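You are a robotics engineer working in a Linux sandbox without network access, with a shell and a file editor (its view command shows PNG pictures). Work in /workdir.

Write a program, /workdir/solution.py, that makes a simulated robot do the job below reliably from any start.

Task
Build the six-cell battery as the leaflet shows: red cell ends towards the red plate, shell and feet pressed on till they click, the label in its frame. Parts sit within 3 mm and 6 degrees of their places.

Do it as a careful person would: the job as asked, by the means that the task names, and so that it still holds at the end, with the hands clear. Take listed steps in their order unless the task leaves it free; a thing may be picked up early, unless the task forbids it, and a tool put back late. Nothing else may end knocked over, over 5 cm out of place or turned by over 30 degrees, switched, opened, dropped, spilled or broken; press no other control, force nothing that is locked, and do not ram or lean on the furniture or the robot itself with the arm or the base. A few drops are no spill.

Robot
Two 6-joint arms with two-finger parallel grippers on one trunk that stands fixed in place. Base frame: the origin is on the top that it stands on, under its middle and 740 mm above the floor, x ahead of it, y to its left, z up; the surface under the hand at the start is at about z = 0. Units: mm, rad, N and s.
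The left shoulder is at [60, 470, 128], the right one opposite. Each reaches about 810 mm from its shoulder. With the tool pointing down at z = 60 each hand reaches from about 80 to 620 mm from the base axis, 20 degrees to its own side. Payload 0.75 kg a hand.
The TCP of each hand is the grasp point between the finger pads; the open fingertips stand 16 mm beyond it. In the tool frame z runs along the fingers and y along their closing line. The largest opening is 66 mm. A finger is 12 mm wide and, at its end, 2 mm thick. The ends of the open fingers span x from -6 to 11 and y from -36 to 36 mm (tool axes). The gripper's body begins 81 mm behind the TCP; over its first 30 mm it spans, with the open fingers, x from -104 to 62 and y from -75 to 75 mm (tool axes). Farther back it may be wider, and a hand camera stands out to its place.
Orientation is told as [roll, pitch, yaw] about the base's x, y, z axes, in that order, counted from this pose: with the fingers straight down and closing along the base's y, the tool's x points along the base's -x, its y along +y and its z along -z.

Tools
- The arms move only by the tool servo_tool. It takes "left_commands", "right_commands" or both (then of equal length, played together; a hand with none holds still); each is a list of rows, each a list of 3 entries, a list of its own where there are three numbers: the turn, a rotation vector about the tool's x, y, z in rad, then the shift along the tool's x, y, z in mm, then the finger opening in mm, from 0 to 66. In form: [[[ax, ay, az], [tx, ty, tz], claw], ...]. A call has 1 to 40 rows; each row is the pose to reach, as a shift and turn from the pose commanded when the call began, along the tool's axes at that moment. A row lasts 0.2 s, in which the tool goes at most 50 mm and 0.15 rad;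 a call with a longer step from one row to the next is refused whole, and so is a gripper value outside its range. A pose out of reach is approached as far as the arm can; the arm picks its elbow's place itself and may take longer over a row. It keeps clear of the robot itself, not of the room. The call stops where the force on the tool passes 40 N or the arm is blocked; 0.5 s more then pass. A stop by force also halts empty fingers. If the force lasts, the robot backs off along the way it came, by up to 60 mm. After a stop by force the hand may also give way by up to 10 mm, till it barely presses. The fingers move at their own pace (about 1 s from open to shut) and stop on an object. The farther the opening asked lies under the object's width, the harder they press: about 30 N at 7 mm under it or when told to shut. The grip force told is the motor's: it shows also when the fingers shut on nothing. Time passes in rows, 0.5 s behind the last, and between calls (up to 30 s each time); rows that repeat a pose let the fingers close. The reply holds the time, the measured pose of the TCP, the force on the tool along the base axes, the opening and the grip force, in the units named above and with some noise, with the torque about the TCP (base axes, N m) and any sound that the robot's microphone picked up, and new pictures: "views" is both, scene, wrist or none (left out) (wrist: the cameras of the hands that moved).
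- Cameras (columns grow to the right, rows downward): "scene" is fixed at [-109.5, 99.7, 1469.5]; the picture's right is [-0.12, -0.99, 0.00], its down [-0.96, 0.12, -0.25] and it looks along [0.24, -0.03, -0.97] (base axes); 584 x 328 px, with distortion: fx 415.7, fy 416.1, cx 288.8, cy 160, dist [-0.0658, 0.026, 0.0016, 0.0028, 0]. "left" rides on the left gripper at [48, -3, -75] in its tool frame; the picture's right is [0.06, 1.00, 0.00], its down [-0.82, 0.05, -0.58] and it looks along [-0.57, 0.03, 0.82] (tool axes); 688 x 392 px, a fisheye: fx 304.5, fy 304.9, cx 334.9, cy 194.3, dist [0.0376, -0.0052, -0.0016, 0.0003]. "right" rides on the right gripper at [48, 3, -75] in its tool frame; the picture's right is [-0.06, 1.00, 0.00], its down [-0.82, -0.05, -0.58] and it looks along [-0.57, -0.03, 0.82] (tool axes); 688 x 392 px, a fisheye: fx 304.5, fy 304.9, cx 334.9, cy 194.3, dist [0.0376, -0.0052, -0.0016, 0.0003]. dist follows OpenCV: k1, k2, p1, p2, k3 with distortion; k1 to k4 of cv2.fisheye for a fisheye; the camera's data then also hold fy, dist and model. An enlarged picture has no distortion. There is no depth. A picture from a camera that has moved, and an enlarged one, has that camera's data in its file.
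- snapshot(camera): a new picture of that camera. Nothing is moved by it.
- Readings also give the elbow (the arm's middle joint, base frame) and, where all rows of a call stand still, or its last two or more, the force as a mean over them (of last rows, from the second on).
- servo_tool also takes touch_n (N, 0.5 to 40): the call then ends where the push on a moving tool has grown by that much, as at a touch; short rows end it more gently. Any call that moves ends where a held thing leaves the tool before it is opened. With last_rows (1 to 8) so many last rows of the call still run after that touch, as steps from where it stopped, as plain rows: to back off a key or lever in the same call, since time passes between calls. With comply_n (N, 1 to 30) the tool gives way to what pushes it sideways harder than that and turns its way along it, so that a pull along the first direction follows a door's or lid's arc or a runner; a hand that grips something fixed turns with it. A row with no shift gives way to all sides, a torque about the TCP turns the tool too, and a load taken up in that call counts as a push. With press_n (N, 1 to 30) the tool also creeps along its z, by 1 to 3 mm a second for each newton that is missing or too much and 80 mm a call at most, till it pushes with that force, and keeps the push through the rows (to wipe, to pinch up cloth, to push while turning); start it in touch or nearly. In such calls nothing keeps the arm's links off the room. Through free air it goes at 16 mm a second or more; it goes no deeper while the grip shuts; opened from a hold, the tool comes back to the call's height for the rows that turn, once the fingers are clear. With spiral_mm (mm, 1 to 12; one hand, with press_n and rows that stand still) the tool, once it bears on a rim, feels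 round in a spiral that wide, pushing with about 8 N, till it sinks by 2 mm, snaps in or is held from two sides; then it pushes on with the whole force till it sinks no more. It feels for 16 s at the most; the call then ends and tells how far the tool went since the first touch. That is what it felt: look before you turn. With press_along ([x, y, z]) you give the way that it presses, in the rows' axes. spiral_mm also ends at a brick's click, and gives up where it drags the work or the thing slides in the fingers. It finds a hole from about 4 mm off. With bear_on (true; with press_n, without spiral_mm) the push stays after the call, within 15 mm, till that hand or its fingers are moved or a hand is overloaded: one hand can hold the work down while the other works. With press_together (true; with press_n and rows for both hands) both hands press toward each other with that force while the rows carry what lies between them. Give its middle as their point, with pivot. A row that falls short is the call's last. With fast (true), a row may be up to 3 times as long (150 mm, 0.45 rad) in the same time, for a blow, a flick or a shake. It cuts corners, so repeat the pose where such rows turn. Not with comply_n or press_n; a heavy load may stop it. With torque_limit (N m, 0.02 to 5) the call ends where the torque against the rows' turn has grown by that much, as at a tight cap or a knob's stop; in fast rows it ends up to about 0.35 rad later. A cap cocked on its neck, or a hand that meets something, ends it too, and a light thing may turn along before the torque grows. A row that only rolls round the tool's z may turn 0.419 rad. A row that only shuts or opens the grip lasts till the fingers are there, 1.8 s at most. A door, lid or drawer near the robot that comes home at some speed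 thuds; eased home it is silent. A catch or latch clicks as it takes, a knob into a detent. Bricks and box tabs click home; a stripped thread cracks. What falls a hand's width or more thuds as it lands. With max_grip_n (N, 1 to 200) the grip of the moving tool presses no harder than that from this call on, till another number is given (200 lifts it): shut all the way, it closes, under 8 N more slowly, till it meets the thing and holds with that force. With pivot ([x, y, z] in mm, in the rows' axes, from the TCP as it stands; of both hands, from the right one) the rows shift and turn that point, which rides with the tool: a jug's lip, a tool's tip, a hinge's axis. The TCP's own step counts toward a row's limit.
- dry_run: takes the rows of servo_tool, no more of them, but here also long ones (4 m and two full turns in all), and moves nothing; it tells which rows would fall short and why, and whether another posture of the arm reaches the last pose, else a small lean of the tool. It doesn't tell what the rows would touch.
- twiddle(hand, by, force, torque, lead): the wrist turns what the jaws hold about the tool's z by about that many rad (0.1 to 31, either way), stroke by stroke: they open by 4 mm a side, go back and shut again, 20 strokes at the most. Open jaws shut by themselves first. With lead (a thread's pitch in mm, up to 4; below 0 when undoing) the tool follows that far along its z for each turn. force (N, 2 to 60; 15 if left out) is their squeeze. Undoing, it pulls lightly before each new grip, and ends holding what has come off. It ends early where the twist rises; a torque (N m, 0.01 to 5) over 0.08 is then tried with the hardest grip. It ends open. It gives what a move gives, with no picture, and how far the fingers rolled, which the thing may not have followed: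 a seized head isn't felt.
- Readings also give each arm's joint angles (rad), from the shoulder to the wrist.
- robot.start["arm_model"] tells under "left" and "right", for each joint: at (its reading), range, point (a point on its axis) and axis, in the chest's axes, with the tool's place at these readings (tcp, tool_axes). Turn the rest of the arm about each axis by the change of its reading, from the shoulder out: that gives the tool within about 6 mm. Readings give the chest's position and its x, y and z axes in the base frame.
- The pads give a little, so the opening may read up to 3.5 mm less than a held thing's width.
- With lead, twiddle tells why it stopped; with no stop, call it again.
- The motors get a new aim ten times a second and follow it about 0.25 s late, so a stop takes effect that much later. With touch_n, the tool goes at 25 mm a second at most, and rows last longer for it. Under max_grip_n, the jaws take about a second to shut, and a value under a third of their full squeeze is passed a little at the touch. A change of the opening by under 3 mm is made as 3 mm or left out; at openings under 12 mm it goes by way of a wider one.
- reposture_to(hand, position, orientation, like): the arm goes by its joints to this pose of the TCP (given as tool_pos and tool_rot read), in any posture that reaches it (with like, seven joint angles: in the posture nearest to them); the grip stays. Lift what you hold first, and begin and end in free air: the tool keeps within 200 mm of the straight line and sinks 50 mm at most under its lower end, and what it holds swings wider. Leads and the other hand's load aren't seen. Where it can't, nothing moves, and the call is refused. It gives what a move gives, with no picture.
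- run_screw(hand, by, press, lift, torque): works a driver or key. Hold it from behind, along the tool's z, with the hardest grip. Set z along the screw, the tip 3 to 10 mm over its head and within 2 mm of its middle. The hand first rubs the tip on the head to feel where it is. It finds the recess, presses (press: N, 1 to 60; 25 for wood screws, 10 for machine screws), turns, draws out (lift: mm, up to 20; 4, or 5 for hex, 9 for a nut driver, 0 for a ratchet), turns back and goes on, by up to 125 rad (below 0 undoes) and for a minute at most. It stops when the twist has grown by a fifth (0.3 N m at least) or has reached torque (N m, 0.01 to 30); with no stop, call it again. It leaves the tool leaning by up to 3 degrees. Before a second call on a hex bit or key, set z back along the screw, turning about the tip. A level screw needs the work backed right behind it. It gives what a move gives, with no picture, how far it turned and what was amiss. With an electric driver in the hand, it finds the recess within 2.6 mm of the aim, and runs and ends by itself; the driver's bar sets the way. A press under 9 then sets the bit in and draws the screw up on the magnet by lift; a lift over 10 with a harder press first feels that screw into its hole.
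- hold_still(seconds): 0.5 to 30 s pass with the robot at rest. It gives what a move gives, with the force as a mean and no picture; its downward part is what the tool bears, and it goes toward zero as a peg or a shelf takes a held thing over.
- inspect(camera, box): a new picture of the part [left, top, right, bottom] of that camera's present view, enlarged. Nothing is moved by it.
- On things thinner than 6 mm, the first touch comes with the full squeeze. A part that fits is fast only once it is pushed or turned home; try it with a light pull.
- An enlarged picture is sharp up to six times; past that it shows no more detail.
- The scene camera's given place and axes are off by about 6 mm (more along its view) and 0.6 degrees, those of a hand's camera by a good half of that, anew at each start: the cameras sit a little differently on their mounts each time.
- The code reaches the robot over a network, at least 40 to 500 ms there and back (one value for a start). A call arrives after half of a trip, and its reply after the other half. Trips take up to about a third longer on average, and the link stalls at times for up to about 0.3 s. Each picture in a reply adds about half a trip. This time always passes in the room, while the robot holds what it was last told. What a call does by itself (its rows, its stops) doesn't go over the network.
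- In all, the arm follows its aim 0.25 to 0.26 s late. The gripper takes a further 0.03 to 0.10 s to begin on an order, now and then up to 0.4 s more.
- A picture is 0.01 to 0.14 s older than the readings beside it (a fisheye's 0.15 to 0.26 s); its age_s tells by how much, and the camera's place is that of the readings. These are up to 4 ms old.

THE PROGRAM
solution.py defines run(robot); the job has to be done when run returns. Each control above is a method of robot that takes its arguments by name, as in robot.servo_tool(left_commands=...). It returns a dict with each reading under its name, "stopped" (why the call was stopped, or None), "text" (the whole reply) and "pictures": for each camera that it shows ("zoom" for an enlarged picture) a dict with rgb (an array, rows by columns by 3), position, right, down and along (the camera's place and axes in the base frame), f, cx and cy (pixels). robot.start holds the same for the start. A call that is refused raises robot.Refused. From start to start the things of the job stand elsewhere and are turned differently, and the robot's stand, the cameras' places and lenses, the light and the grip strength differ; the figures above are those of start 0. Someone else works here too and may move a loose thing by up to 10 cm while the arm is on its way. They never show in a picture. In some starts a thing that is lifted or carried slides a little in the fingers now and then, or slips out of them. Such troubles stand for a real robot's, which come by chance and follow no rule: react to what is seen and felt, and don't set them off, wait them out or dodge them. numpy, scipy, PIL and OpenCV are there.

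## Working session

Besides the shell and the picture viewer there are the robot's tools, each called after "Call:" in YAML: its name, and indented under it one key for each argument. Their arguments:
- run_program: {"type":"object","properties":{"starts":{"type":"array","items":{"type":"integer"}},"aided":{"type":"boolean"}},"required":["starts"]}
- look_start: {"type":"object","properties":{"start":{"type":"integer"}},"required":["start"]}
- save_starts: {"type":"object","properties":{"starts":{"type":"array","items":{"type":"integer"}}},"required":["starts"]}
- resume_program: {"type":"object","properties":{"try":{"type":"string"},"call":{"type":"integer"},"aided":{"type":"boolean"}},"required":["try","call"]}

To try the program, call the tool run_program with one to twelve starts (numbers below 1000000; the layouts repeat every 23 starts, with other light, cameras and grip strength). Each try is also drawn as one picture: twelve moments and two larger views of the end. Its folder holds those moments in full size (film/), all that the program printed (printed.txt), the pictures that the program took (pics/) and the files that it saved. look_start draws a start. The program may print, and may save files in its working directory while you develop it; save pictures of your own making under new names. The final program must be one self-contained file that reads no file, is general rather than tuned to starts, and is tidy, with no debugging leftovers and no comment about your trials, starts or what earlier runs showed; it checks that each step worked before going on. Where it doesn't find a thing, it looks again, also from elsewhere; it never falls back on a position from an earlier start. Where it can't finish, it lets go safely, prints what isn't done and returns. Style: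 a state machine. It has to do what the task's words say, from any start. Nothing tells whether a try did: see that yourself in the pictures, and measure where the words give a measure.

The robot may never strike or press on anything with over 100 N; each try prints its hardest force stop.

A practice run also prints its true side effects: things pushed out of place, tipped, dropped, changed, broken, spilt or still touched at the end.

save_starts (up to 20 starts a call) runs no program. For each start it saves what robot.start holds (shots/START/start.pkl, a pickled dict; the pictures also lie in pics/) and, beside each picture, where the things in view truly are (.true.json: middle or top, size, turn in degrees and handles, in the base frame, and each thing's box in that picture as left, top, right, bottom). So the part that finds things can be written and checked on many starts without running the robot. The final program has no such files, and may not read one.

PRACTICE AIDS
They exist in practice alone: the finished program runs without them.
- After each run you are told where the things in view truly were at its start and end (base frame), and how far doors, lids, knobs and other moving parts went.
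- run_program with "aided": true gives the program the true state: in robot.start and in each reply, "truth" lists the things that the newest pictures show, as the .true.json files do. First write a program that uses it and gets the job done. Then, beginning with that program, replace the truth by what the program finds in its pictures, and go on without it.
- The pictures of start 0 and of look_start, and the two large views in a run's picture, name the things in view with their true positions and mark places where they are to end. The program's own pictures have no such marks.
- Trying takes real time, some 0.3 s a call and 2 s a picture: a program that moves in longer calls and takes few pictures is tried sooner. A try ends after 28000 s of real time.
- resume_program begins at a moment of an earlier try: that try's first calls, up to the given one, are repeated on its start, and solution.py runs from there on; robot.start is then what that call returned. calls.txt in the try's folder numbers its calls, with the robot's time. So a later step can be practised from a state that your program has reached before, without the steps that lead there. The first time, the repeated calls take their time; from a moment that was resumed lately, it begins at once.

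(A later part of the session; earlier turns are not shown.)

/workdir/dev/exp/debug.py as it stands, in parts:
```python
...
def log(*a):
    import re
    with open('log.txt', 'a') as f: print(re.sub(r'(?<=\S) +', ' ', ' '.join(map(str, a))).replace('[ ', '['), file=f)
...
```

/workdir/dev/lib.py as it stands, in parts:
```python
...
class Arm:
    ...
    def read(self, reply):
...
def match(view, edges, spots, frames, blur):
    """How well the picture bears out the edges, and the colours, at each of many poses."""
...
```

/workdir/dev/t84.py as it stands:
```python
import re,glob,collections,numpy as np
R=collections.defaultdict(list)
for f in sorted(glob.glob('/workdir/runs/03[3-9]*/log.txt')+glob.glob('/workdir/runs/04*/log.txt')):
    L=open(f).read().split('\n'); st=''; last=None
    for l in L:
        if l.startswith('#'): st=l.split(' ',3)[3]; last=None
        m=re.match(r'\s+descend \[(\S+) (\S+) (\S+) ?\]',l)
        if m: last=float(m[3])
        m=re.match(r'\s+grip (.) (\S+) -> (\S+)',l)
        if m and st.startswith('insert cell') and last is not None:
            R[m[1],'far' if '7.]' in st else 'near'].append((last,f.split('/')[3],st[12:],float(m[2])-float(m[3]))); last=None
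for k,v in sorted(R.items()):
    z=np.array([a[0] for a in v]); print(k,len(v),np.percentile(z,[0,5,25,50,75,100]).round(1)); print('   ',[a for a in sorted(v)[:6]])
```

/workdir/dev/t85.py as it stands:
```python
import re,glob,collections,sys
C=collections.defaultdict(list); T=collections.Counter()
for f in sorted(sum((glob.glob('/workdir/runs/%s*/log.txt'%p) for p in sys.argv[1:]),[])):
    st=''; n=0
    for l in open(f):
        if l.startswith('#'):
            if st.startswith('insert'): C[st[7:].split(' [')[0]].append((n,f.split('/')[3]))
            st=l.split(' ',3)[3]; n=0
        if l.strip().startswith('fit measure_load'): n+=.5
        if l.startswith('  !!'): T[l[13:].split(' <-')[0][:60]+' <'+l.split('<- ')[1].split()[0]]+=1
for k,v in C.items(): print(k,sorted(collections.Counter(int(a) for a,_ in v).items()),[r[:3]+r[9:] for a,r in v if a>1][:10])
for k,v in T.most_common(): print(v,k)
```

Call:
run_program:
  starts: [93,90,91,78,87,83,74,88]
  aided: true

```text
start 93: the program ran to its end; ended at 1974 s after 999 calls; force stops 0; side effects: none; picture: runs/040_start93/film.png
truly, at the start (base frame, mm): round cell middle [172.0, 233.0, 13.0], turned -17.0 degrees; round cell middle [332.0, 72.0, 15.0], turned -22.0 degrees; round cell middle [373.0, 398.0, 9.0], turned 14.0 degrees; round cell middle [114.0, -133.0, 9.0], turned 109.0 degrees; round cell middle [240.0, 370.0, 9.0], turned -80.0 degrees; round cell middle [13.0, 117.0, 9.0], turned 143.0 degrees; black contact plate middle [377.0, 165.0, 15.0], turned -90.0 degrees; white contact plate middle [377.0, 265.0, 15.0], turned -90.0 degrees; white contact plate middle [377.0, 115.0, 15.0], turned -90.0 degrees; red contact plate middle [377.0, 215.0, 15.0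], turned -90.0 degrees; green protection board middle [286.0, -573.0, 15.0], turned -88.0 degrees; yellow connector middle [235.0, -453.0, 12.0], turned -29.0 degrees; rating label middle [357.0, -38.0, 75.0], turned -90.0 degrees; upper shell middle [550.0, -291.0, 10.0], turned -56.0 degrees; rubber foot middle [206.0, -103.0, 4.0], turned -110.0 degrees; rubber foot middle [449.0, -148.0, 4.0], turned -127.0 degrees
truly, at the end (base frame, mm): round cell middle [259.0, -100.0, 19.0], turned -90.0 degrees; round cell middle [260.0, -171.0, 19.0], turned -90.0 degrees; round cell middle [282.0, -171.0, 19.0], turned -90.0 degrees; rating label middle [275.0, -101.0, 32.0], turned 0.0 degrees; upper shell middle [275.0, -100.0, 26.0], turned 90.0 degrees; rubber foot middle [275.0, -10.0, 36.0], turned -44.0 degrees; rubber foot middle [275.0, -190.0, 36.0], turned -145.0 degrees; parts board middle [363.0, -444.0, 6.0], turned -88.0 degrees; parts board middle [304.0, 192.0, 7.0], turned -90.0 degrees; lower shell middle [275.0, -100.0, 15.0], turned -90.0 degrees; leaflet middle [583.0, 181.0, 133.0], turned -89.0 degrees; label feeder middle [395.0, -39.0, 38.0], turned -90.0 degrees
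The battery is built
calls 999 t 1974.3 cpu 126

start 90: the program ran to its end; ended at 1972 s after 1019 calls; force stops 0; side effects: none; picture: runs/040_start90/film.png
truly, at the start (base frame, mm): round cell middle [106.0, 154.0, 9.0], turned -6.0 degrees; round cell middle [402.0, 370.0, 9.0], turned 145.0 degrees; round cell middle [87.0, -59.0, 9.0], turned 21.0 degrees; round cell middle [474.0, 199.0, 9.0], turned 82.0 degrees; round cell middle [284.0, 221.0, 15.0], turned 24.0 degrees; round cell middle [151.0, 257.0, 9.0], turned 119.0 degrees; black contact plate middle [390.0, 137.0, 15.0], turned -91.0 degrees; white contact plate middle [391.0, 237.0, 15.0], turned -91.0 degrees; white contact plate middle [389.0, 87.0, 15.0], turned -91.0 degrees; red contact plate middle [391.0, 187.0, 15.0], turned -91.0 degrees; green protection board middle [575.0, -209.0, 9.0], turned -167.0 degrees; rating label middle [391.0, -90.0, 75.0], turned -96.0 degrees; upper shell middle [393.0, -308.0, 16.0], turned 78.0 degrees; rubber foot middle [125.0, -278.0, 4.0], turned 25.0 degrees; rubber foot middle [267.0, -449.0, 10.0], turned 21.0 degrees; parts board middle [318.0, 163.0, 7.0], turned -91.0 degrees
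truly, at the end (base frame, mm): round cell middle [260.0, -171.0, 19.0], turned -90.0 degrees; round cell middle [282.0, -171.0, 19.0], turned -90.0 degrees; round cell middle [281.0, -30.0, 19.0], turned -90.0 degrees; yellow connector middle [297.0, -170.0, 19.0], turned -90.0 degrees; rating label middle [275.0, -100.0, 32.0], turned 0.0 degrees; upper shell middle [275.0, -100.0, 26.0], turned 90.0 degrees; rubber foot middle [275.0, -10.0, 36.0], turned 15.0 degrees; rubber foot middle [275.0, -190.0, 36.0], turned 74.0 degrees; parts board middle [305.0, -405.0, 6.0], turned -90.0 degrees; parts board middle [318.0, 165.0, 7.0], turned -91.0 degrees; lower shell middle [275.0, -100.0, 15.0], turned -90.0 degrees; label feeder middle [429.0, -95.0, 38.0], turned -96.0 degrees; leaflet middle [584.0, 200.0, 133.0], turned -90.0 degrees
Trouble: stopped in row 6 (right hand): the held thing left the tool; the commanded pose is now the measured one
Trouble: stopped in row 23 (right hand): the held thing left the tool; the commanded pose is now the measured one
The battery is built
calls 1019 t 1972.5 cpu 132

start 91: the program ran to its end; ended at 2045 s after 1018 calls; force stops 0; side effects: none; picture: runs/040_start91/film.png
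truly, at the start (base frame, mm): round cell middle [143.0, 13.0, 9.0], turned 65.0 degrees; round cell middle [157.0, -69.0, 9.0], turned 152.0 degrees; round cell middle [461.0, 309.0, 9.0], turned -88.0 degrees; round cell middle [248.0, 360.0, 12.0], turned 42.0 degrees; round cell middle [415.0, -3.0, 9.0], turned -56.0 degrees; round cell middle [55.0, 102.0, 9.0], turned -9.0 degrees; black contact plate middle [384.0, 199.0, 15.0], turned -88.0 degrees; white contact plate middle [381.0, 299.0, 15.0], turned -88.0 degrees; white contact plate middle [385.0, 149.0, 15.0], turned -88.0 degrees; red contact plate middle [382.0, 249.0, 15.0], turned -88.0 degrees; green protection board middle [146.0, -179.0, 9.0], turned -170.0 degrees; yellow connector middle [328.0, -301.0, 15.0], turned -97.0 degrees; rating label middle [418.0, -111.0, 75.0], turned -90.0 degrees; upper shell middle [548.0, -361.0, 14.0], turned -138.0 degrees; rubber foot middle [128.0, -320.0, 4.0], turned -65.0 degrees; rubber foot middle [339.0, -148.0, 4.0], turned -57.0 degrees
truly, at the end (base frame, mm): round cell middle [282.0, -101.0, 19.0], turned -90.0 degrees; round cell middle [281.0, -171.0, 19.0], turned -90.0 degrees; round cell middle [260.0, -101.0, 19.0], turned -90.0 degrees; green protection board middle [297.0, -71.0, 19.0], turned -90.0 degrees; yellow connector middle [297.0, -171.0, 19.0], turned -90.0 degrees; rating label middle [275.0, -101.0, 32.0], turned 0.0 degrees; upper shell middle [275.0, -100.0, 26.0], turned -90.0 degrees; rubber foot middle [275.0, -190.0, 36.0], turned -70.0 degrees; rubber foot middle [275.0, -10.0, 36.0], turned -17.0 degrees; parts board middle [357.0, -406.0, 6.0], turned -107.0 degrees; parts board middle [311.0, 223.0, 7.0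], turned -88.0 degrees; lower shell middle [275.0, -100.0, 15.0], turned -90.0 degrees; leaflet middle [564.0, 190.0, 133.0], turned -93.0 degrees; label feeder middle [456.0, -111.0, 38.0], turned -90.0 degrees
Trouble: the cell lies askew
The battery is built
calls 1018 t 2044.9 cpu 135

start 78: the program ran to its end; ended at 1992 s after 992 calls; force stops 0; side effects: none; picture: runs/040_start78/film.png
truly, at the start (base frame, mm): round cell middle [222.0, 367.0, 9.0], turned -171.0 degrees; round cell middle [220.0, 82.0, 15.0], turned -15.0 degrees; round cell middle [163.0, -59.0, 9.0], turned -180.0 degrees; round cell middle [178.0, -152.0, 9.0], turned -72.0 degrees; round cell middle [374.0, -16.0, 9.0], turned -55.0 degrees; round cell middle [109.0, 332.0, 9.0], turned 152.0 degrees; black contact plate middle [377.0, 165.0, 15.0], turned -90.0 degrees; white contact plate middle [377.0, 265.0, 15.0], turned -90.0 degrees; white contact plate middle [377.0, 115.0, 15.0], turned -90.0 degrees; red contact plate middle [377.0, 215.0, 15.0], turned -90.0 degrees; green protection board middle [138.0, -241.0, 9.0], turned -179.0 degrees; yellow connector middle [124.0, -362.0, 9.0], turned -12.0 degrees; rating label middle [464.0, -100.0, 75.0], turned -99.0 degrees; upper shell middle [460.0, -389.0, 15.0], turned 6.0 degrees; rubber foot middle [455.0, -219.0, 4.0], turned 66.0 degrees; rubber foot middle [265.0, -388.0, 10.0], turned 95.0 degrees
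truly, at the end (base frame, mm): round cell middle [259.0, -100.0, 19.0], turned -90.0 degrees; round cell middle [259.0, -171.0, 19.0], turned -90.0 degrees; round cell middle [282.0, -171.0, 19.0], turned -90.0 degrees; round cell middle [282.0, -100.0, 19.0], turned -90.0 degrees; green protection board middle [296.0, -70.0, 19.0], turned -90.0 degrees; yellow connector middle [297.0, -170.0, 19.0], turned -90.0 degrees; rating label middle [276.0, -100.0, 32.0], turned 0.0 degrees; upper shell middle [275.0, -100.0, 26.0], turned 90.0 degrees; rubber foot middle [275.0, -10.0, 36.0], turned 78.0 degrees; rubber foot middle [275.0, -190.0, 36.0], turned 132.0 degrees; parts board middle [311.0, -401.0, 6.0], turned -88.0 degrees; parts board middle [305.0, 190.0, 7.0], turned -90.0 degrees; lower shell middle [275.0, -100.0, 15.0], turned -90.0 degrees; leaflet middle [584.0, 200.0, 133.0], turned -90.0 degrees; label feeder middle [502.0, -106.0, 38.0], turned -99.0 degrees
The battery is built
calls 992 t 1991.8 cpu 128

start 87: the program ran to its end; ended at 2077 s after 1049 calls; force stops 0; side effects: none; picture: runs/040_start87/film.png
truly, at the start (base frame, mm): round cell middle [210.0, 199.0, 15.0], turned 2.0 degrees; round cell middle [81.0, -61.0, 9.0], turned 79.0 degrees; round cell middle [306.0, 54.0, 13.0], turned -134.0 degrees; round cell middle [170.0, -123.0, 9.0], turned -43.0 degrees; round cell middle [94.0, 200.0, 9.0], turned 133.0 degrees; round cell middle [184.0, 386.0, 9.0], turned -131.0 degrees; black contact plate middle [377.0, 165.0, 15.0], turned -90.0 degrees; white contact plate middle [377.0, 265.0, 15.0], turned -90.0 degrees; white contact plate middle [377.0, 115.0, 15.0], turned -90.0 degrees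; red contact plate middle [377.0, 215.0, 15.0], turned -90.0 degrees; green protection board middle [308.0, -545.0, 13.0], turned 133.0 degrees; yellow connector middle [115.0, -291.0, 9.0], turned 88.0 degrees; rating label middle [363.0, -86.0, 75.0], turned -88.0 degrees; upper shell middle [456.0, -360.0, 16.0], turned -81.0 degrees; rubber foot middle [330.0, -324.0, 10.0], turned -111.0 degrees; rubber foot middle [329.0, -261.0, 10.0], turned 89.0 degrees
truly, at the end (base frame, mm): round cell middle [259.0, -101.0, 19.0], turned -90.0 degrees; round cell middle [259.0, -171.0, 19.0], turned -90.0 degrees; round cell middle [282.0, -30.0, 19.0], turned -90.0 degrees; round cell middle [281.0, -171.0, 19.0], turned -90.0 degrees; round cell middle [282.0, -100.0, 19.0], turned -90.0 degrees; white contact plate middle [271.0, -135.0, 19.0], turned -90.0 degrees; green protection board middle [297.0, -71.0, 19.0], turned -90.0 degrees; rating label middle [276.0, -100.0, 32.0], turned 0.0 degrees; upper shell middle [275.0, -100.0, 26.0], turned 90.0 degrees; rubber foot middle [275.0, -190.0, 36.0], turned -76.0 degrees; rubber foot middle [275.0, -10.0, 36.0], turned 113.0 degrees; parts board middle [383.0, -395.0, 6.0], turned -97.0 degrees; parts board middle [305.0, 190.0, 7.0], turned -90.0 degrees; leaflet middle [534.0, 212.0, 133.0], turned -91.0 degrees; lower shell middle [275.0, -100.0, 15.0], turned -90.0 degrees; label feeder middle [401.0, -85.0, 38.0], turned -88.0 degrees
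The battery is built
calls 1049 t 2076.5 cpu 121

start 83: the program ran to its end; ended at 2160 s after 1008 calls; force stops 0; side effects: none; picture: runs/040_start83/film.png
truly, at the start (base frame, mm): round cell middle [62.0, 99.0, 9.0], turned 128.0 degrees; round cell middle [360.0, 21.0, 12.0], turned -71.0 degrees; round cell middle [466.0, 55.0, 9.0], turned 116.0 degrees; round cell middle [401.0, 343.0, 9.0], turned -40.0 degrees; round cell middle [281.0, 66.0, 15.0], turned -151.0 degrees; round cell middle [146.0, -82.0, 9.0], turned 105.0 degrees; black contact plate middle [392.0, 142.0, 15.0], turned -92.0 degrees; white contact plate middle [395.0, 242.0, 15.0], turned -92.0 degrees; white contact plate middle [390.0, 92.0, 15.0], turned -92.0 degrees; red contact plate middle [393.0, 192.0, 15.0], turned -92.0 degrees; green protection board middle [338.0, -591.0, 9.0], turned 150.0 degrees; yellow connector middle [291.0, -309.0, 15.0], turned 113.0 degrees; rating label middle [429.0, -93.0, 75.0], turned -107.0 degrees; upper shell middle [449.0, -290.0, 15.0], turned 37.0 degrees; rubber foot middle [137.0, -169.0, 4.0], turned 92.0 degrees; rubber foot middle [199.0, -175.0, 4.0], turned -24.0 degrees
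truly, at the end (base frame, mm): round cell middle [259.0, -29.0, 19.0], turned -90.0 degrees; round cell middle [259.0, -171.0, 19.0], turned -90.0 degrees; round cell middle [259.0, -101.0, 19.0], turned -90.0 degrees; round cell middle [281.0, -171.0, 19.0], turned -90.0 degrees; yellow connector middle [297.0, -171.0, 19.0], turned 90.0 degrees; rating label middle [275.0, -101.0, 32.0], turned 1.0 degrees; upper shell middle [275.0, -100.0, 26.0], turned 90.0 degrees; rubber foot middle [275.0, -10.0, 36.0], turned 69.0 degrees; rubber foot middle [275.0, -190.0, 36.0], turned -16.0 degrees; parts board middle [311.0, -379.0, 6.0], turned -97.0 degrees; parts board middle [320.0, 170.0, 7.0], turned -92.0 degrees; lower shell middle [275.0, -100.0, 15.0], turned -90.0 degrees; leaflet middle [584.0, 200.0, 133.0], turned -90.0 degrees; label feeder middle [466.0, -104.0, 38.0], turned -107.0 degrees
Trouble: stopped in row 8 (right hand): the held thing left the tool; the commanded pose is now the measured one
The battery is built
calls 1008 t 2160.3 cpu 123

start 74: the program ran to its end; ended at 1725 s after 921 calls; force stops 0; side effects: none; picture: runs/040_start74/film.png
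truly, at the start (base frame, mm): round cell middle [391.0, 330.0, 9.0], turned 52.0 degrees; round cell middle [109.0, 151.0, 9.0], turned 163.0 degrees; round cell middle [224.0, 225.0, 15.0], turned -23.0 degrees; round cell middle [289.0, 360.0, 9.0], turned -33.0 degrees; round cell middle [374.0, -53.0, 9.0], turned 116.0 degrees; round cell middle [460.0, 198.0, 9.0], turned 48.0 degrees; black contact plate middle [370.0, 131.0, 15.0], turned -95.0 degrees; white contact plate middle [379.0, 231.0, 15.0], turned -95.0 degrees; white contact plate middle [366.0, 82.0, 15.0], turned -95.0 degrees; red contact plate middle [375.0, 181.0, 15.0], turned -95.0 degrees; green protection board middle [213.0, -330.0, 12.0], turned -31.0 degrees; yellow connector middle [343.0, -308.0, 15.0], turned 154.0 degrees; rating label middle [467.0, -143.0, 75.0], turned -87.0 degrees; upper shell middle [438.0, -422.0, 16.0], turned 65.0 degrees; rubber foot middle [393.0, -185.0, 4.0], turned -38.0 degrees; lower shell middle [275.0, -100.0, 15.0], turned -90.0 degrees
truly, at the end (base frame, mm): round cell middle [259.0, -171.0, 19.0], turned -90.0 degrees; round cell middle [259.0, -99.0, 19.0], turned -90.0 degrees; round cell middle [282.0, -170.0, 19.0], turned -90.0 degrees; black contact plate middle [270.0, 6.0, 19.0], turned -90.0 degrees; white contact plate middle [271.0, -135.0, 19.0], turned -90.0 degrees; green protection board middle [296.0, -70.0, 19.0], turned -90.0 degrees; yellow connector middle [297.0, -170.0, 19.0], turned -90.0 degrees; rating label middle [276.0, -99.0, 32.0], turned 0.0 degrees; upper shell middle [275.0, -100.0, 26.0], turned 90.0 degrees; rubber foot middle [275.0, -10.0, 36.0], turned -31.0 degrees; rubber foot middle [275.0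, -190.0, 36.0], turned 131.0 degrees; parts board middle [364.0, -395.0, 6.0], turned -102.0 degrees; parts board middle [301.0, 163.0, 7.0], turned -95.0 degrees; lower shell middle [275.0, -100.0, 15.0], turned -90.0 degrees; leaflet middle [584.0, 200.0, 133.0], turned -90.0 degrees; label feeder middle [505.0, -141.0, 38.0], turned -87.0 degrees
The battery is built
calls 921 t 1724.7 cpu 117

start 88: the program ran to its end; ended at 2094 s after 959 calls; force stops 0; side effects: none; picture: runs/040_start88/film.png
truly, at the start (base frame, mm): round cell middle [255.0, 238.0, 17.0], turned 85.0 degrees; round cell middle [118.0, 96.0, 9.0], turned -138.0 degrees; round cell middle [298.0, 346.0, 15.0], turned -20.0 degrees; round cell middle [405.0, 14.0, 9.0], turned 92.0 degrees; round cell middle [345.0, 32.0, 9.0], turned -71.0 degrees; round cell middle [142.0, -104.0, 9.0], turned -91.0 degrees; black contact plate middle [409.0, 189.0, 15.0], turned -97.0 degrees; white contact plate middle [422.0, 288.0, 15.0], turned -97.0 degrees; white contact plate middle [403.0, 140.0, 15.0], turned -97.0 degrees; red contact plate middle [416.0, 239.0, 15.0], turned -97.0 degrees; green protection board middle [49.0, -162.0, 9.0], turned -22.0 degrees; yellow connector middle [300.0, -420.0, 15.0], turned 73.0 degrees; rating label middle [453.0, -119.0, 75.0], turned -77.0 degrees; upper shell middle [466.0, -351.0, 16.0], turned -129.0 degrees; rubber foot middle [189.0, -101.0, 4.0], turned 114.0 degrees; rubber foot middle [287.0, -266.0, 10.0], turned -107.0 degrees
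truly, at the end (base frame, mm): round cell middle [259.0, -101.0, 19.0], turned -90.0 degrees; round cell middle [282.0, -100.0, 19.0], turned -90.0 degrees; round cell middle [281.0, -171.0, 19.0], turned -90.0 degrees; green protection board middle [296.0, -71.0, 19.0], turned -90.0 degrees; yellow connector middle [297.0, -170.0, 19.0], turned 90.0 degrees; rating label middle [275.0, -101.0, 32.0], turned 0.0 degrees; upper shell middle [275.0, -100.0, 26.0], turned -90.0 degrees; rubber foot middle [275.0, -10.0, 36.0], turned 115.0 degrees; rubber foot middle [275.0, -190.0, 36.0], turned -102.0 degrees; parts board middle [353.0, -398.0, 6.0], turned -105.0 degrees; parts board middle [341.0, 223.0, 7.0], turned -97.0 degrees; lower shell middle [275.0, -100.0, 15.0], turned -90.0 degrees; leaflet middle [584.0, 200.0, 133.0], turned -90.0 degrees; label feeder middle [490.0, -110.0, 38.0], turned -77.0 degrees
Trouble: the white plate is not where it was
The battery is built
calls 959 t 2093.3 cpu 118
```

```bash
cd /workdir; cd dev; python rep.py 040 | cut -c1-220; python t85.py 040; python t84.py | cut -c1-120
```

```text
== 040_start74 #917 t1710 cpu117 finish 
   {'search': 1, 'relay': 2} ['[272.2 -96.8 0. ] -89.08 views [13, 15] fingers [2, 2] med 0.17 rms 0.40']
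   low: 
   label: ['1.24[0.5 -1.8 0.4 -0. 0.1 -0.4]'] lays 3
   off: []
== 040_start78 #988 t1976 cpu128 finish 
   {'search': 1, 'relay': 3} ['[273.5 -98.6 0. ] -89.84 views [13, 15] fingers [2, 2] med 0.18 rms 0.41']
   low: 
   label: ['1.23[-0.1 -0.9 0.5 -0. 0.1 0.2]'] lays 3
   off: ['cell70 [-1. -2.  0.] yaw 0 tilt 11', 'cell70 [-2. -2.  0.] yaw 0 tilt 11', 'cell0 [-2. -1.  0.] yaw 0 tilt 34', 'cell-70 [-2.  0.  0.] yaw 0 tilt 169']
== 040_start83 #1004 t2144 cpu123 finish 
   {'search': 3, 'relay': 2, 'recover': 1} ['[273.3 -104.4 0. ] -90.26 views [13, 15] fingers [2, 2] med 0.16 rms 0.43']
   214 #478 fetch cell [70. -15.] 'stopped in row 8 (right hand): the held thing left the tool; the commanded pose is now the measure
   low: locate cell -0.78, note_all cell -0.35
   label: ['1.19[-0.5 0.3 0.5 0. 0.1 0.5]'] lays 3
   off: ['cell-70 [-1.  2.  0.] yaw 0 tilt 56']
== 040_start87 #1045 t2061 cpu121 finish 
   {'search': 2, 'relay': 2} ['[274.3 -97.8 0. ] -89.59 views [13, 15] fingers [2, 2] med 0.18 rms 0.27']
   low: 
   label: ['1.20[0.3 -0.9 0.5 -0. 0.1 0. ]'] lays 6
   off: ['cell70 [-2. -1.  0.] yaw 0 tilt 11', 'cell0 [-2.  0.  0.] yaw 0 tilt 11']
== 040_start88 #955 t2077 cpu117 finish 
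   {'search': 1, 'relay': 2, 'recover': 1} ['[273.7 -103.9 0. ] -90.26 views [13, 15] fingers [2, 2] med 0.17 rms 0.29']
   37 #146 fetch white plate [-35. -4.] 'the white plate is not where it was') <- fetch
   low: 
   label: ['1.21[0. -0.4 0.4 -0. 0.1 -0.1]'] lays 4
   off: ['cell0 [-2.  0.  0.] yaw 0 tilt 11']
== 040_start90 #1015 t1957 cpu132 finish 
   {'search': 5, 'relay': 2, 'recover': 2} ['[271.1 -102.8 0. ] -90.36 views [13, 15] fingers [2, 2] med 0.18 rms 0.51']
   223 #490 fetch cell [70. -15.] 'stopped in row 6 (right hand): the held thing left the tool; the commanded pose is now the measure
   359 #736 insert upper shell [0. 0.5] 'stopped in row 23 (right hand): the held thing left the tool; the commanded pose is now the measur
   low: locate cell -0.85
   label: ['1.20[0.6 -0.5 0.5 -0. 0.1 -0.1]'] lays 3
   off: ['red plate105 [ 0. -2.  0.] yaw 0 tilt 0']
== 040_start91 #1014 t2029 cpu135 finish 
   {'search': 2, 'relay': 2, 'recover': 1} ['[270.2 -97.2 0. ] -90.1 views [13, 15] fingers [2, 2] med 0.18 rms 0.45']
   293 #649 check cell [-70. 7.] 'the cell lies askew') <- check
   low: check cell -0.07
   label: ['1.16[0.4 -0.1 0.5 -0. 0.1 0.3]'] lays 3
== 040_start93 #995 t1959 cpu125 finish 
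   {'search': 3, 'relay': 2} ['[276.8 -100.8 0. ] -90.3 views [10, 15] fingers [2, 2] med 0.20 rms 0.36']
   low: check black plate -0.13, locate cell -0.85
   label: ['1.21[0. -0.4 0.5 0. 0.1 -0. ]'] lays 3
   off: []
black plate [(1, 8)] []
white plate [(1, 16)] []
red plate [(1, 8)] []
board [(1, 8)] []
connector [(1, 8)] []
cell [(1, 49)] []
upper shell [(0, 1), (1, 8)] []
foot [(1, 16)] []
1 'stopped in row 8 (right hand): the held thing left the tool <fetch
1 'the white plate is not where it was') <fetch
1 'stopped in row 6 (right hand): the held thing left the tool <fetch
1 'stopped in row 23 (right hand): the held thing left the too <insert
1 'the cell lies askew') <check
('l', 'far') 61 [-3.8 -3.  -1.6 -0.6  0.   1.5]
    [(-3.8, '034_start34', '[0. 7.]', 0.09999999999999787), (-3.5, '038_start70', '[0. 7.]', -0.3000000000000007), (-3.1
('l', 'near') 64 [-3.9 -3.  -1.7 -0.7 -0.2  0.7]
    [(-3.9, '038_start68', '[0. -15.]', 0.0), (-3.6, '040_start87', '[-70. -15.]', 0.0), (-3.5, '040_start88', '[-70. -1
('r', 'far') 33 [-2.7 -1.7 -1.4 -0.6  0.1  0.7]
    [(-2.7, '036_start37', '[0. 7.]', 0.09999999999999787), (-1.7, '034_start49', '[70. 7.]', 0.10000000000000142), (-1.
('r', 'near') 27 [-1.7 -1.6 -1.1 -0.9 -0.2  0.7]
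    [(-1.7, '036_start41', '[70. -15.]', -0.10000000000000142), (-1.6, '034_start30', '[70. -15.]', 0.1999999999999993),
```

```bash
cd /workdir; python - <<'EOF'
import re,glob,collections,numpy as np
R=collections.defaultdict(list)
for f in sorted(glob.glob('/workdir/runs/040*/log.txt')):
    L=open(f).read().split('\n'); st=''; last=None
    for l in L:
        if l.startswith('#'): st=l.split(' ',3)[3]; last=None
        m=re.match(r'\s+descend \[(\S+) (\S+) (\S+) ?\].*#(\d+)',l)
        if m: last=(float(m[3]),m[4])
        m=re.match(r'\s+grip (.) (\S+) -> (\S+)',l)
        if m and st.startswith('insert cell') and last is not None:
            R[m[1]].append((last,f.split('/')[3],st[12:])); last=None
for k,v in sorted(R.items()):
    z=np.array([a[0][0] for a in v]); print(k,len(v),np.percentile(z,[0,5,25,50,75,100]).round(1)); print('   ',[a for a in sorted(v)[:6]])
EOF
sed -n 283,312p runs/040_start91/log.txt | cut -c1-170
```

```text
l 25 [-3.6 -3.3 -1.7 -0.5  0.1  1.2]
    [((-3.6, '729'), '040_start87', '[-70. -15.]'), ((-3.5, '672'), '040_start88', '[-70. -15.]'), ((-2.5, '585'), '040_start90', '[0. 7.]'), ((-2.3, '586'), '040_start91', '[0. -15.]'), ((-2.1, '604'), '040_start93', '[0. 7.]'), ((-1.8, '727'), '040_start91', '[-70. -15.]')]
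r 24 [-1.7 -1.5 -0.8 -0.5 -0.2  0.7]
    [((-1.7, '468'), '040_start88', '[70. 7.]'), ((-1.6, '480'), '040_start74', '[70. -15.]'), ((-1.2, '560'), '040_start87', '[70. -15.]'), ((-1.1, '591'), '040_start88', '[0. -15.]'), ((-1.0, '625'), '040_start83', '[0. -15.]'), ((-0.9, '547'), '040_start91', '[0. 7.]')]
    grip l 0 -> 16.8
#622 t1276 cpu94 insert cell [-70. 7.]
    fit measure_load v[106] 1.16 (0.68 0.97) moved [-0.3 0.1 0. -0. 0.7 -0. ]
    fit measure_load v[106] 1.21 (0.73 0.99) moved [-4.2 -0.1 2.5 0. -3.2 -0.1]
    settle l [0.3 -0.6 1.4 -0.1 0. 0.1] #628
    descend [0.2 0.9 -1.2] F [-2.8 7.1 -1.7] #635
    descend [1.1 -1.9 1.2] F [-2.3 3.1 7.6] #647
    grip l 20.8 -> 20.7
#649 t1324 cpu95 check cell [-70. 7.]
    fit check v[107, 108] 0.81 (0.39 0.99) moved [4.5 2. 3.9 -0. -6.7 1.2] each ['0.94', '0.84'] vs truth [-2.7 2.3 -5.1] tilt 20
  !! Trouble('the cell lies askew') <- check
#654 t1331 cpu96 recover cell [-70. 7.]
#656 t1335 cpu96 fetch cell [-70. 7.]
    plan right 15.1 at [279.3 -31.7 22.9] hold [0. 0. -3.] lean 0.00 roll 0.00 
    fit locate v[109] 1.11 (0.66 0.98) moved [-1.1 -1.8 4.5 -0.1 -11.6 -0.9] vs truth [-4.5 3.8 -0.8] tilt 20
    plan right 4.7 at [277.5 -30.2 27.2] hold [14. 0.6 -2.9] lean 0.20 roll 0.00 
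    fit fetch v[109, 110] 1.08 (0.59 1.00) moved [-0.4 0.1 -0.2 -0.2 0.4 -0.7] each ['1.11', '1.06'] vs truth [-4.4 4.2 -1.1] tilt 20
    grip r 27.0 -> 26.9
    settle r [-0.4 0.7 -0. 0.1 0.1 0.2] #667
    settle r [-1.1 0.2 -0.8 0. 0.2 -0.1] #672
    grip r 0 -> 17.2
#674 t1378 cpu104 insert cell [-70. 7.]
    fit measure_load v[111] 0.96 (0.51 0.93) moved [-0.3 0.1 0. 0. -0.3 -0.4]
    fit measure_load v[111] 0.96 (0.51 0.93) moved [-0.3 0.1 0. 0. -0.3 -0.4]
    settle r [-0.2 0.4 -0.4 0.1 0.2 0.2] #679
    descend [-0. -0.8 -0.4] F [0.8 2.2 0.2] #681
    descend [-0.4 0.8 0.6] F [-1. -1.9 -0.3] #684
    grip r 21.2 -> 21.1
#686 t1397 cpu104 check cell [-70. 7.]
    fit check v[112, 113] 1.11 (0.63 0.98) moved [0. 0.6 -0.2 -0. -2.1 0.1] each ['1.02', '1.22'] vs truth [-5.1 3.7 -0.2] tilt 4
```

View /workdir/runs/040_start90/film.png

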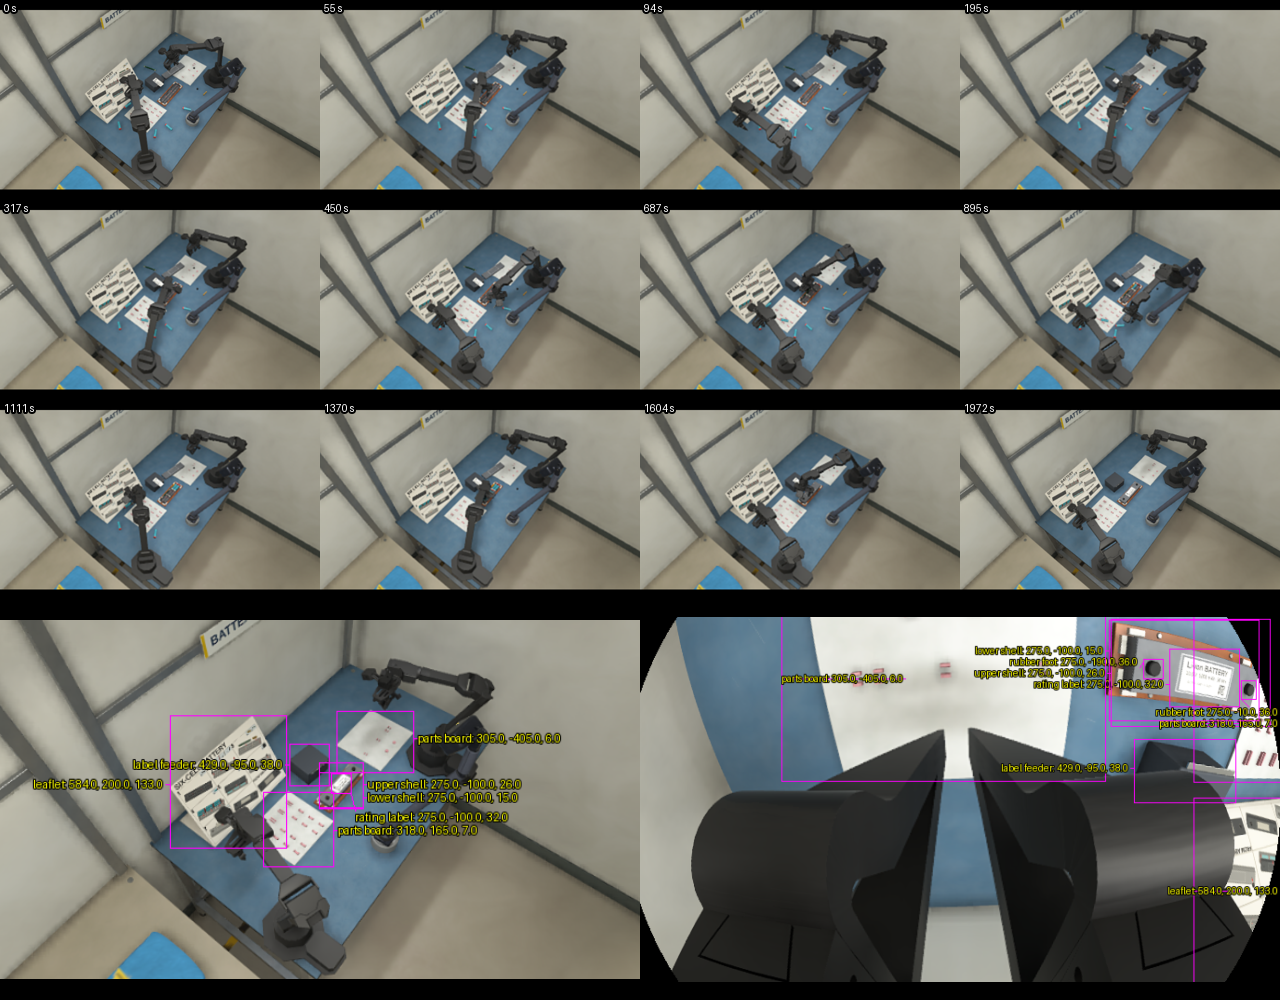

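```bash
cd /workdir/dev; cat sv.py | head -40; python sv.py 040_start91 "[106,105]" 1.0 2; cat src/25_fit.py
```

```text
# sv.py RUN "[view ids]" scale cols [raw]: views with the last fit made on them
from dv import *
I=list(eval(sys.argv[2])); sc=float(sys.argv[3]) if len(sys.argv)>3 else .45; cols=int(sys.argv[4]) if len(sys.argv)>4 else 4
V=load(sys.argv[1],I); F=fits(sys.argv[1]) if len(sys.argv)<6 else []; ims=[]
for i in I:
    f=[f for f in F if i in f['ids']]; v=V[i]
    ims.append(overlay(v.in_hand() if f[-1]['hand'] else v,KINDS_BY_NAME[f[-1]['kind']].shape,f[-1]['pose'],gamma=.8) if f else v.rgb)
show(ims,cols,sc,['%d %s'%(i,V[i].tag) for i in I])
# --------------------------------------------------------------------------- fitting shapes to pictures
# A shape is a function of the eye's place in the thing's own frame. It gives the edges seen from there,
# as points with their directions, and spots: (colour, points, weight) that should have that colour, or
# with a negative weight should not.

def segment(a, b, spacing=3.0):
    a, b = np.array(a, float), np.array(b, float)
    count = int(np.clip(np.linalg.norm(b - a) / spacing, 4, 14))
    shares = (np.arange(count)[:, None] + 0.8) / (count + 0.6)
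    return np.hstack([a + (b - a) * shares, np.tile(unit(b - a), (count, 1))])


def polygon(corners):
    return np.vstack([segment(corners[k - 1], corners[k]) for k in range(len(corners))])


def rectangle(x, y, z):
    return polygon([(x, y, z), (-x, y, z), (-x, -y, z), (x, -y, z)])


def panel(left, right, y, low, high):
    """An upright rectangle."""
    return polygon([(left, y, low), (right, y, low), (right, y, high), (left, y, high)])


def box_edges(eye, half):
    """The edges of a box that border on a face turned to the eye."""
    edges = []
    for along in range(3):
        u, v = (along + 1) % 3, (along + 2) % 3
        for su in (1, -1):
            for sv in (1, -1):
                if su * eye[u] > half[u] or sv * eye[v] > half[v]:
                    ends = np.zeros((2, 3))
                    ends[:, u], ends[:, v], ends[:, along] = su * half[u], sv * half[v], (-half[along], half[along])
                    edges.append(segment(*ends))
    return np.vstack(edges)


def ring(eye, x, radius, facing=0):
    """The part in sight of a circle round the x axis; all of it, if it is an end (facing 1 or -1) turned to the eye."""
    angles = np.arange(20) * np.pi / 10 + np.arctan2(eye[2], eye[1])
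    out = np.c_[0 * angles, np.cos(angles), np.sin(angles)]
    edges = np.hstack([out * radius + (x, 0, 0), np.cross((1, 0, 0), out)])
    return edges if facing * (eye[0] - x) > 0 else edges[out @ eye > radius + 0.15 * np.hypot(*eye[1:])]


def flanks(eye, first, last, radius):
    """The two outlines of a cylinder round the x axis."""
    bearing, spread = np.arctan2(eye[2], eye[1]), np.arccos(min(1.0, radius / np.hypot(*eye[1:])))
    sides = [radius * np.array([np.cos(bearing + way * spread), np.sin(bearing + way * spread)]) for way in (1, -1)]
    return np.vstack([segment((first, *side), (last, *side)) for side in sides])


def outline(shape, view, frame):
    """The edges and spots of a shape at that pose which this picture shows, and their share of all."""
    edges, spots = shape(apply(inverse(frame), view.pose[:3, 3]))
    shown = view.sees(apply(frame, edges[:, :3]))
    spots = [(name, points[view.sees(apply(frame, points))], weight / len(points)) for name, points, weight in spots]
    return edges[shown], [spot for spot in spots if len(spot[1])], shown.mean()


def carried(frames, points):
    return np.einsum('nij,kj->nki', frames[:, :3, :3], points) + frames[:, None, :3, 3]


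def match(view, edges, spots, frames, blur):
    """How well the picture bears out the edges, and the colours, at each of many poses."""
    level = int(np.clip(np.round(np.log2(max(blur / view.pixel_size(frames[0, :3, 3]), 1e-3))), 0, 5))
    lines = np.zeros(len(frames))
    if len(edges):
        pixels = view.project(carried(frames, edges[:, :3]))
        way = unit(view.project(carried(frames, edges[:, :3] + edges[:, 3:])) - pixels)
        seen = view.sample('edges', pixels, level)
        agree = seen[..., 0] * (way[..., 1] ** 2 - way[..., 0] ** 2) - seen[..., 1] * 2 * way[..., 0] * way[..., 1]
        lines = np.tanh(2.5 * agree).clip(min=-0.1).mean(1)
    colours = sum(weight * view.sample(name, view.project(carried(frames, points)), max(level - 1, 0)).sum(1)
                  for name, points, weight in spots)
    return lines, colours + np.zeros(len(frames))


def rating(shape, view, frame):
    lines, colours = match(view, *outline(shape, view, frame)[:2], frame[None], 0.3)
    return lines[0] + 0.5 * colours[0]


def nearest_edges(view, edges, frame, reach):
    """For each model edge point the nearest clear edge across it: its pixel, the way across, and a weight."""
    pixels = view.project(apply(frame, edges[:, :3]))
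    way = unit(view.project(apply(frame, edges[:, :3] + edges[:, 3:])) - pixels)
    across = way[:, ::-1] * (1, -1)
    steps = np.arange(-np.ceil(reach) - 2, np.ceil(reach) + 3)
    line = pixels[:, None] + across[:, None] * steps[:, None]
    profile = sum(lookup(view.smooth(), line + shift * way[:, None]) for shift in (-1.5, 0, 1.5)) / 3
    slope = np.linalg.norm(profile[:, 2:] - profile[:, :-2], axis=2) / (3.5 * (profile.mean((1, 2))[:, None] + 30))
    left, middle, right = slope[:, :-2], slope[:, 1:-1], slope[:, 2:]
    strength = middle ** 2 / (middle ** 2 + FAINT ** 2) * ((middle >= left) & (middle > right))
    best = np.arange(len(edges)), (strength * middle ** 0.3 * np.exp(-(steps[2:-2] / reach) ** 2)).argmax(1)
    offset = steps[2:-2][best[1]] + ((left - right) / (2 * np.minimum(left - 2 * middle + right, -1e-9)))[best].clip(-1, 1)
    return pixels + across * offset[:, None], across, strength[best]


class Fit:
    """A search for a shape's pose round a guess. Spread (shifts, then turns) is along the given axes."""

    def __init__(self, shape, views, guess, spread, axes=None):
        self.shape, self.guess, self.spread = shape, guess, np.array(spread, float)
        self.axes = rotation((0, 0, yaw_of(guess))) if axes is None else axes
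        self.views = [view for view in views if outline(shape, view, guess)[2] > 0.3]
        self.pose, self.lines, self.colours, self.score = guess, 0.0, 0.0, -1.0

    def poses(self, x):
        steps = np.atleast_2d(x) * self.spread
        frames = np.tile(self.guess, (len(steps), 1, 1))
        frames[:, :3, :3] = Rotation.from_rotvec(steps[:, 3:] @ self.axes.T).as_matrix() @ self.guess[:3, :3]
        frames[:, :3, 3] += steps[:, :3] @ self.axes.T
        return frames

    def rate(self, x, blur):
        frames = self.poses(x)
        marks = np.mean([match(view, *outline(self.shape, view, frames[0])[:2], frames, blur) for view in self.views], 0)
        return marks[0] + 0.5 * marks[1] - 0.006 * np.sum(np.atleast_2d(x) ** 2, 1), marks

    def polish(self, x, reaches=(1.5, 1.0, 0.6, 0.4, 0.4)):
        """Draws the shape's edges on to the pictures' ones, which are sought within these distances."""
        for reach in reaches:
            frames = self.poses(np.vstack([x, x + 1e-3 * np.eye(6)]))
            rows = [np.c_[np.eye(6), x]]
            for view in self.views:
                edges = outline(self.shape, view, frames[0])[0]
                if len(edges):
                    size = view.pixel_size(frames[0, :3, 3])
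                    width = max(reach / size, 1.5)
                    found, across, strength = nearest_edges(view, edges, frames[0], width)
                    miss = np.sum((view.project(carried(frames, edges[:, :3])) - found) * across, 2)
                    weight = strength / np.sqrt(1 + (2.5 * miss[0] / width) ** 2) / np.hypot(0.8, 0.25 / size)
                    rows.append(np.c_[(miss[1:] - miss[0]).T / 1e-3, miss[0]] * weight[:, None])
            rows = np.vstack(rows)
            x = x - np.linalg.lstsq(rows[:, :6], rows[:, 6], rcond=None)[0]
        return x

    def run(self, count=1500, finalists=4):
        if not self.views:
            return self
        random = np.random.default_rng(0)
        size = np.abs(self.shape(np.array([0.0, 30.0, 200.0]))[0][:, :3]).max()
        width = max(self.spread[:3].max(), 0.6 * size * self.spread[3:].max())
        x, scale = np.vstack([np.zeros(6), 1.2 * random.normal(size=(count, 6))]), 1.0
        while True:
            x = x[np.argsort(-self.rate(x, 0.35 * scale * width)[0])[:24]]
            if scale * width < 1.5:
                break
            scale *= 0.4
            x = np.vstack([x, np.repeat(x, count // 48, 0) + scale * random.normal(size=(count // 48 * 24, 6))])
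        starts = []
        for candidate in x:
            if len(starts) < finalists and all(np.abs(candidate - other).max() * width > 1.0 for other in starts):
                starts.append(candidate)
        for start in starts + [np.zeros(6)]:
            found = self.polish(start)
            score, marks = self.rate(found, 0.3)
            if score[0] > self.score:
                self.pose, self.score, (self.lines, self.colours) = self.poses(found)[0], score[0], marks[:, 0]
        return self
```

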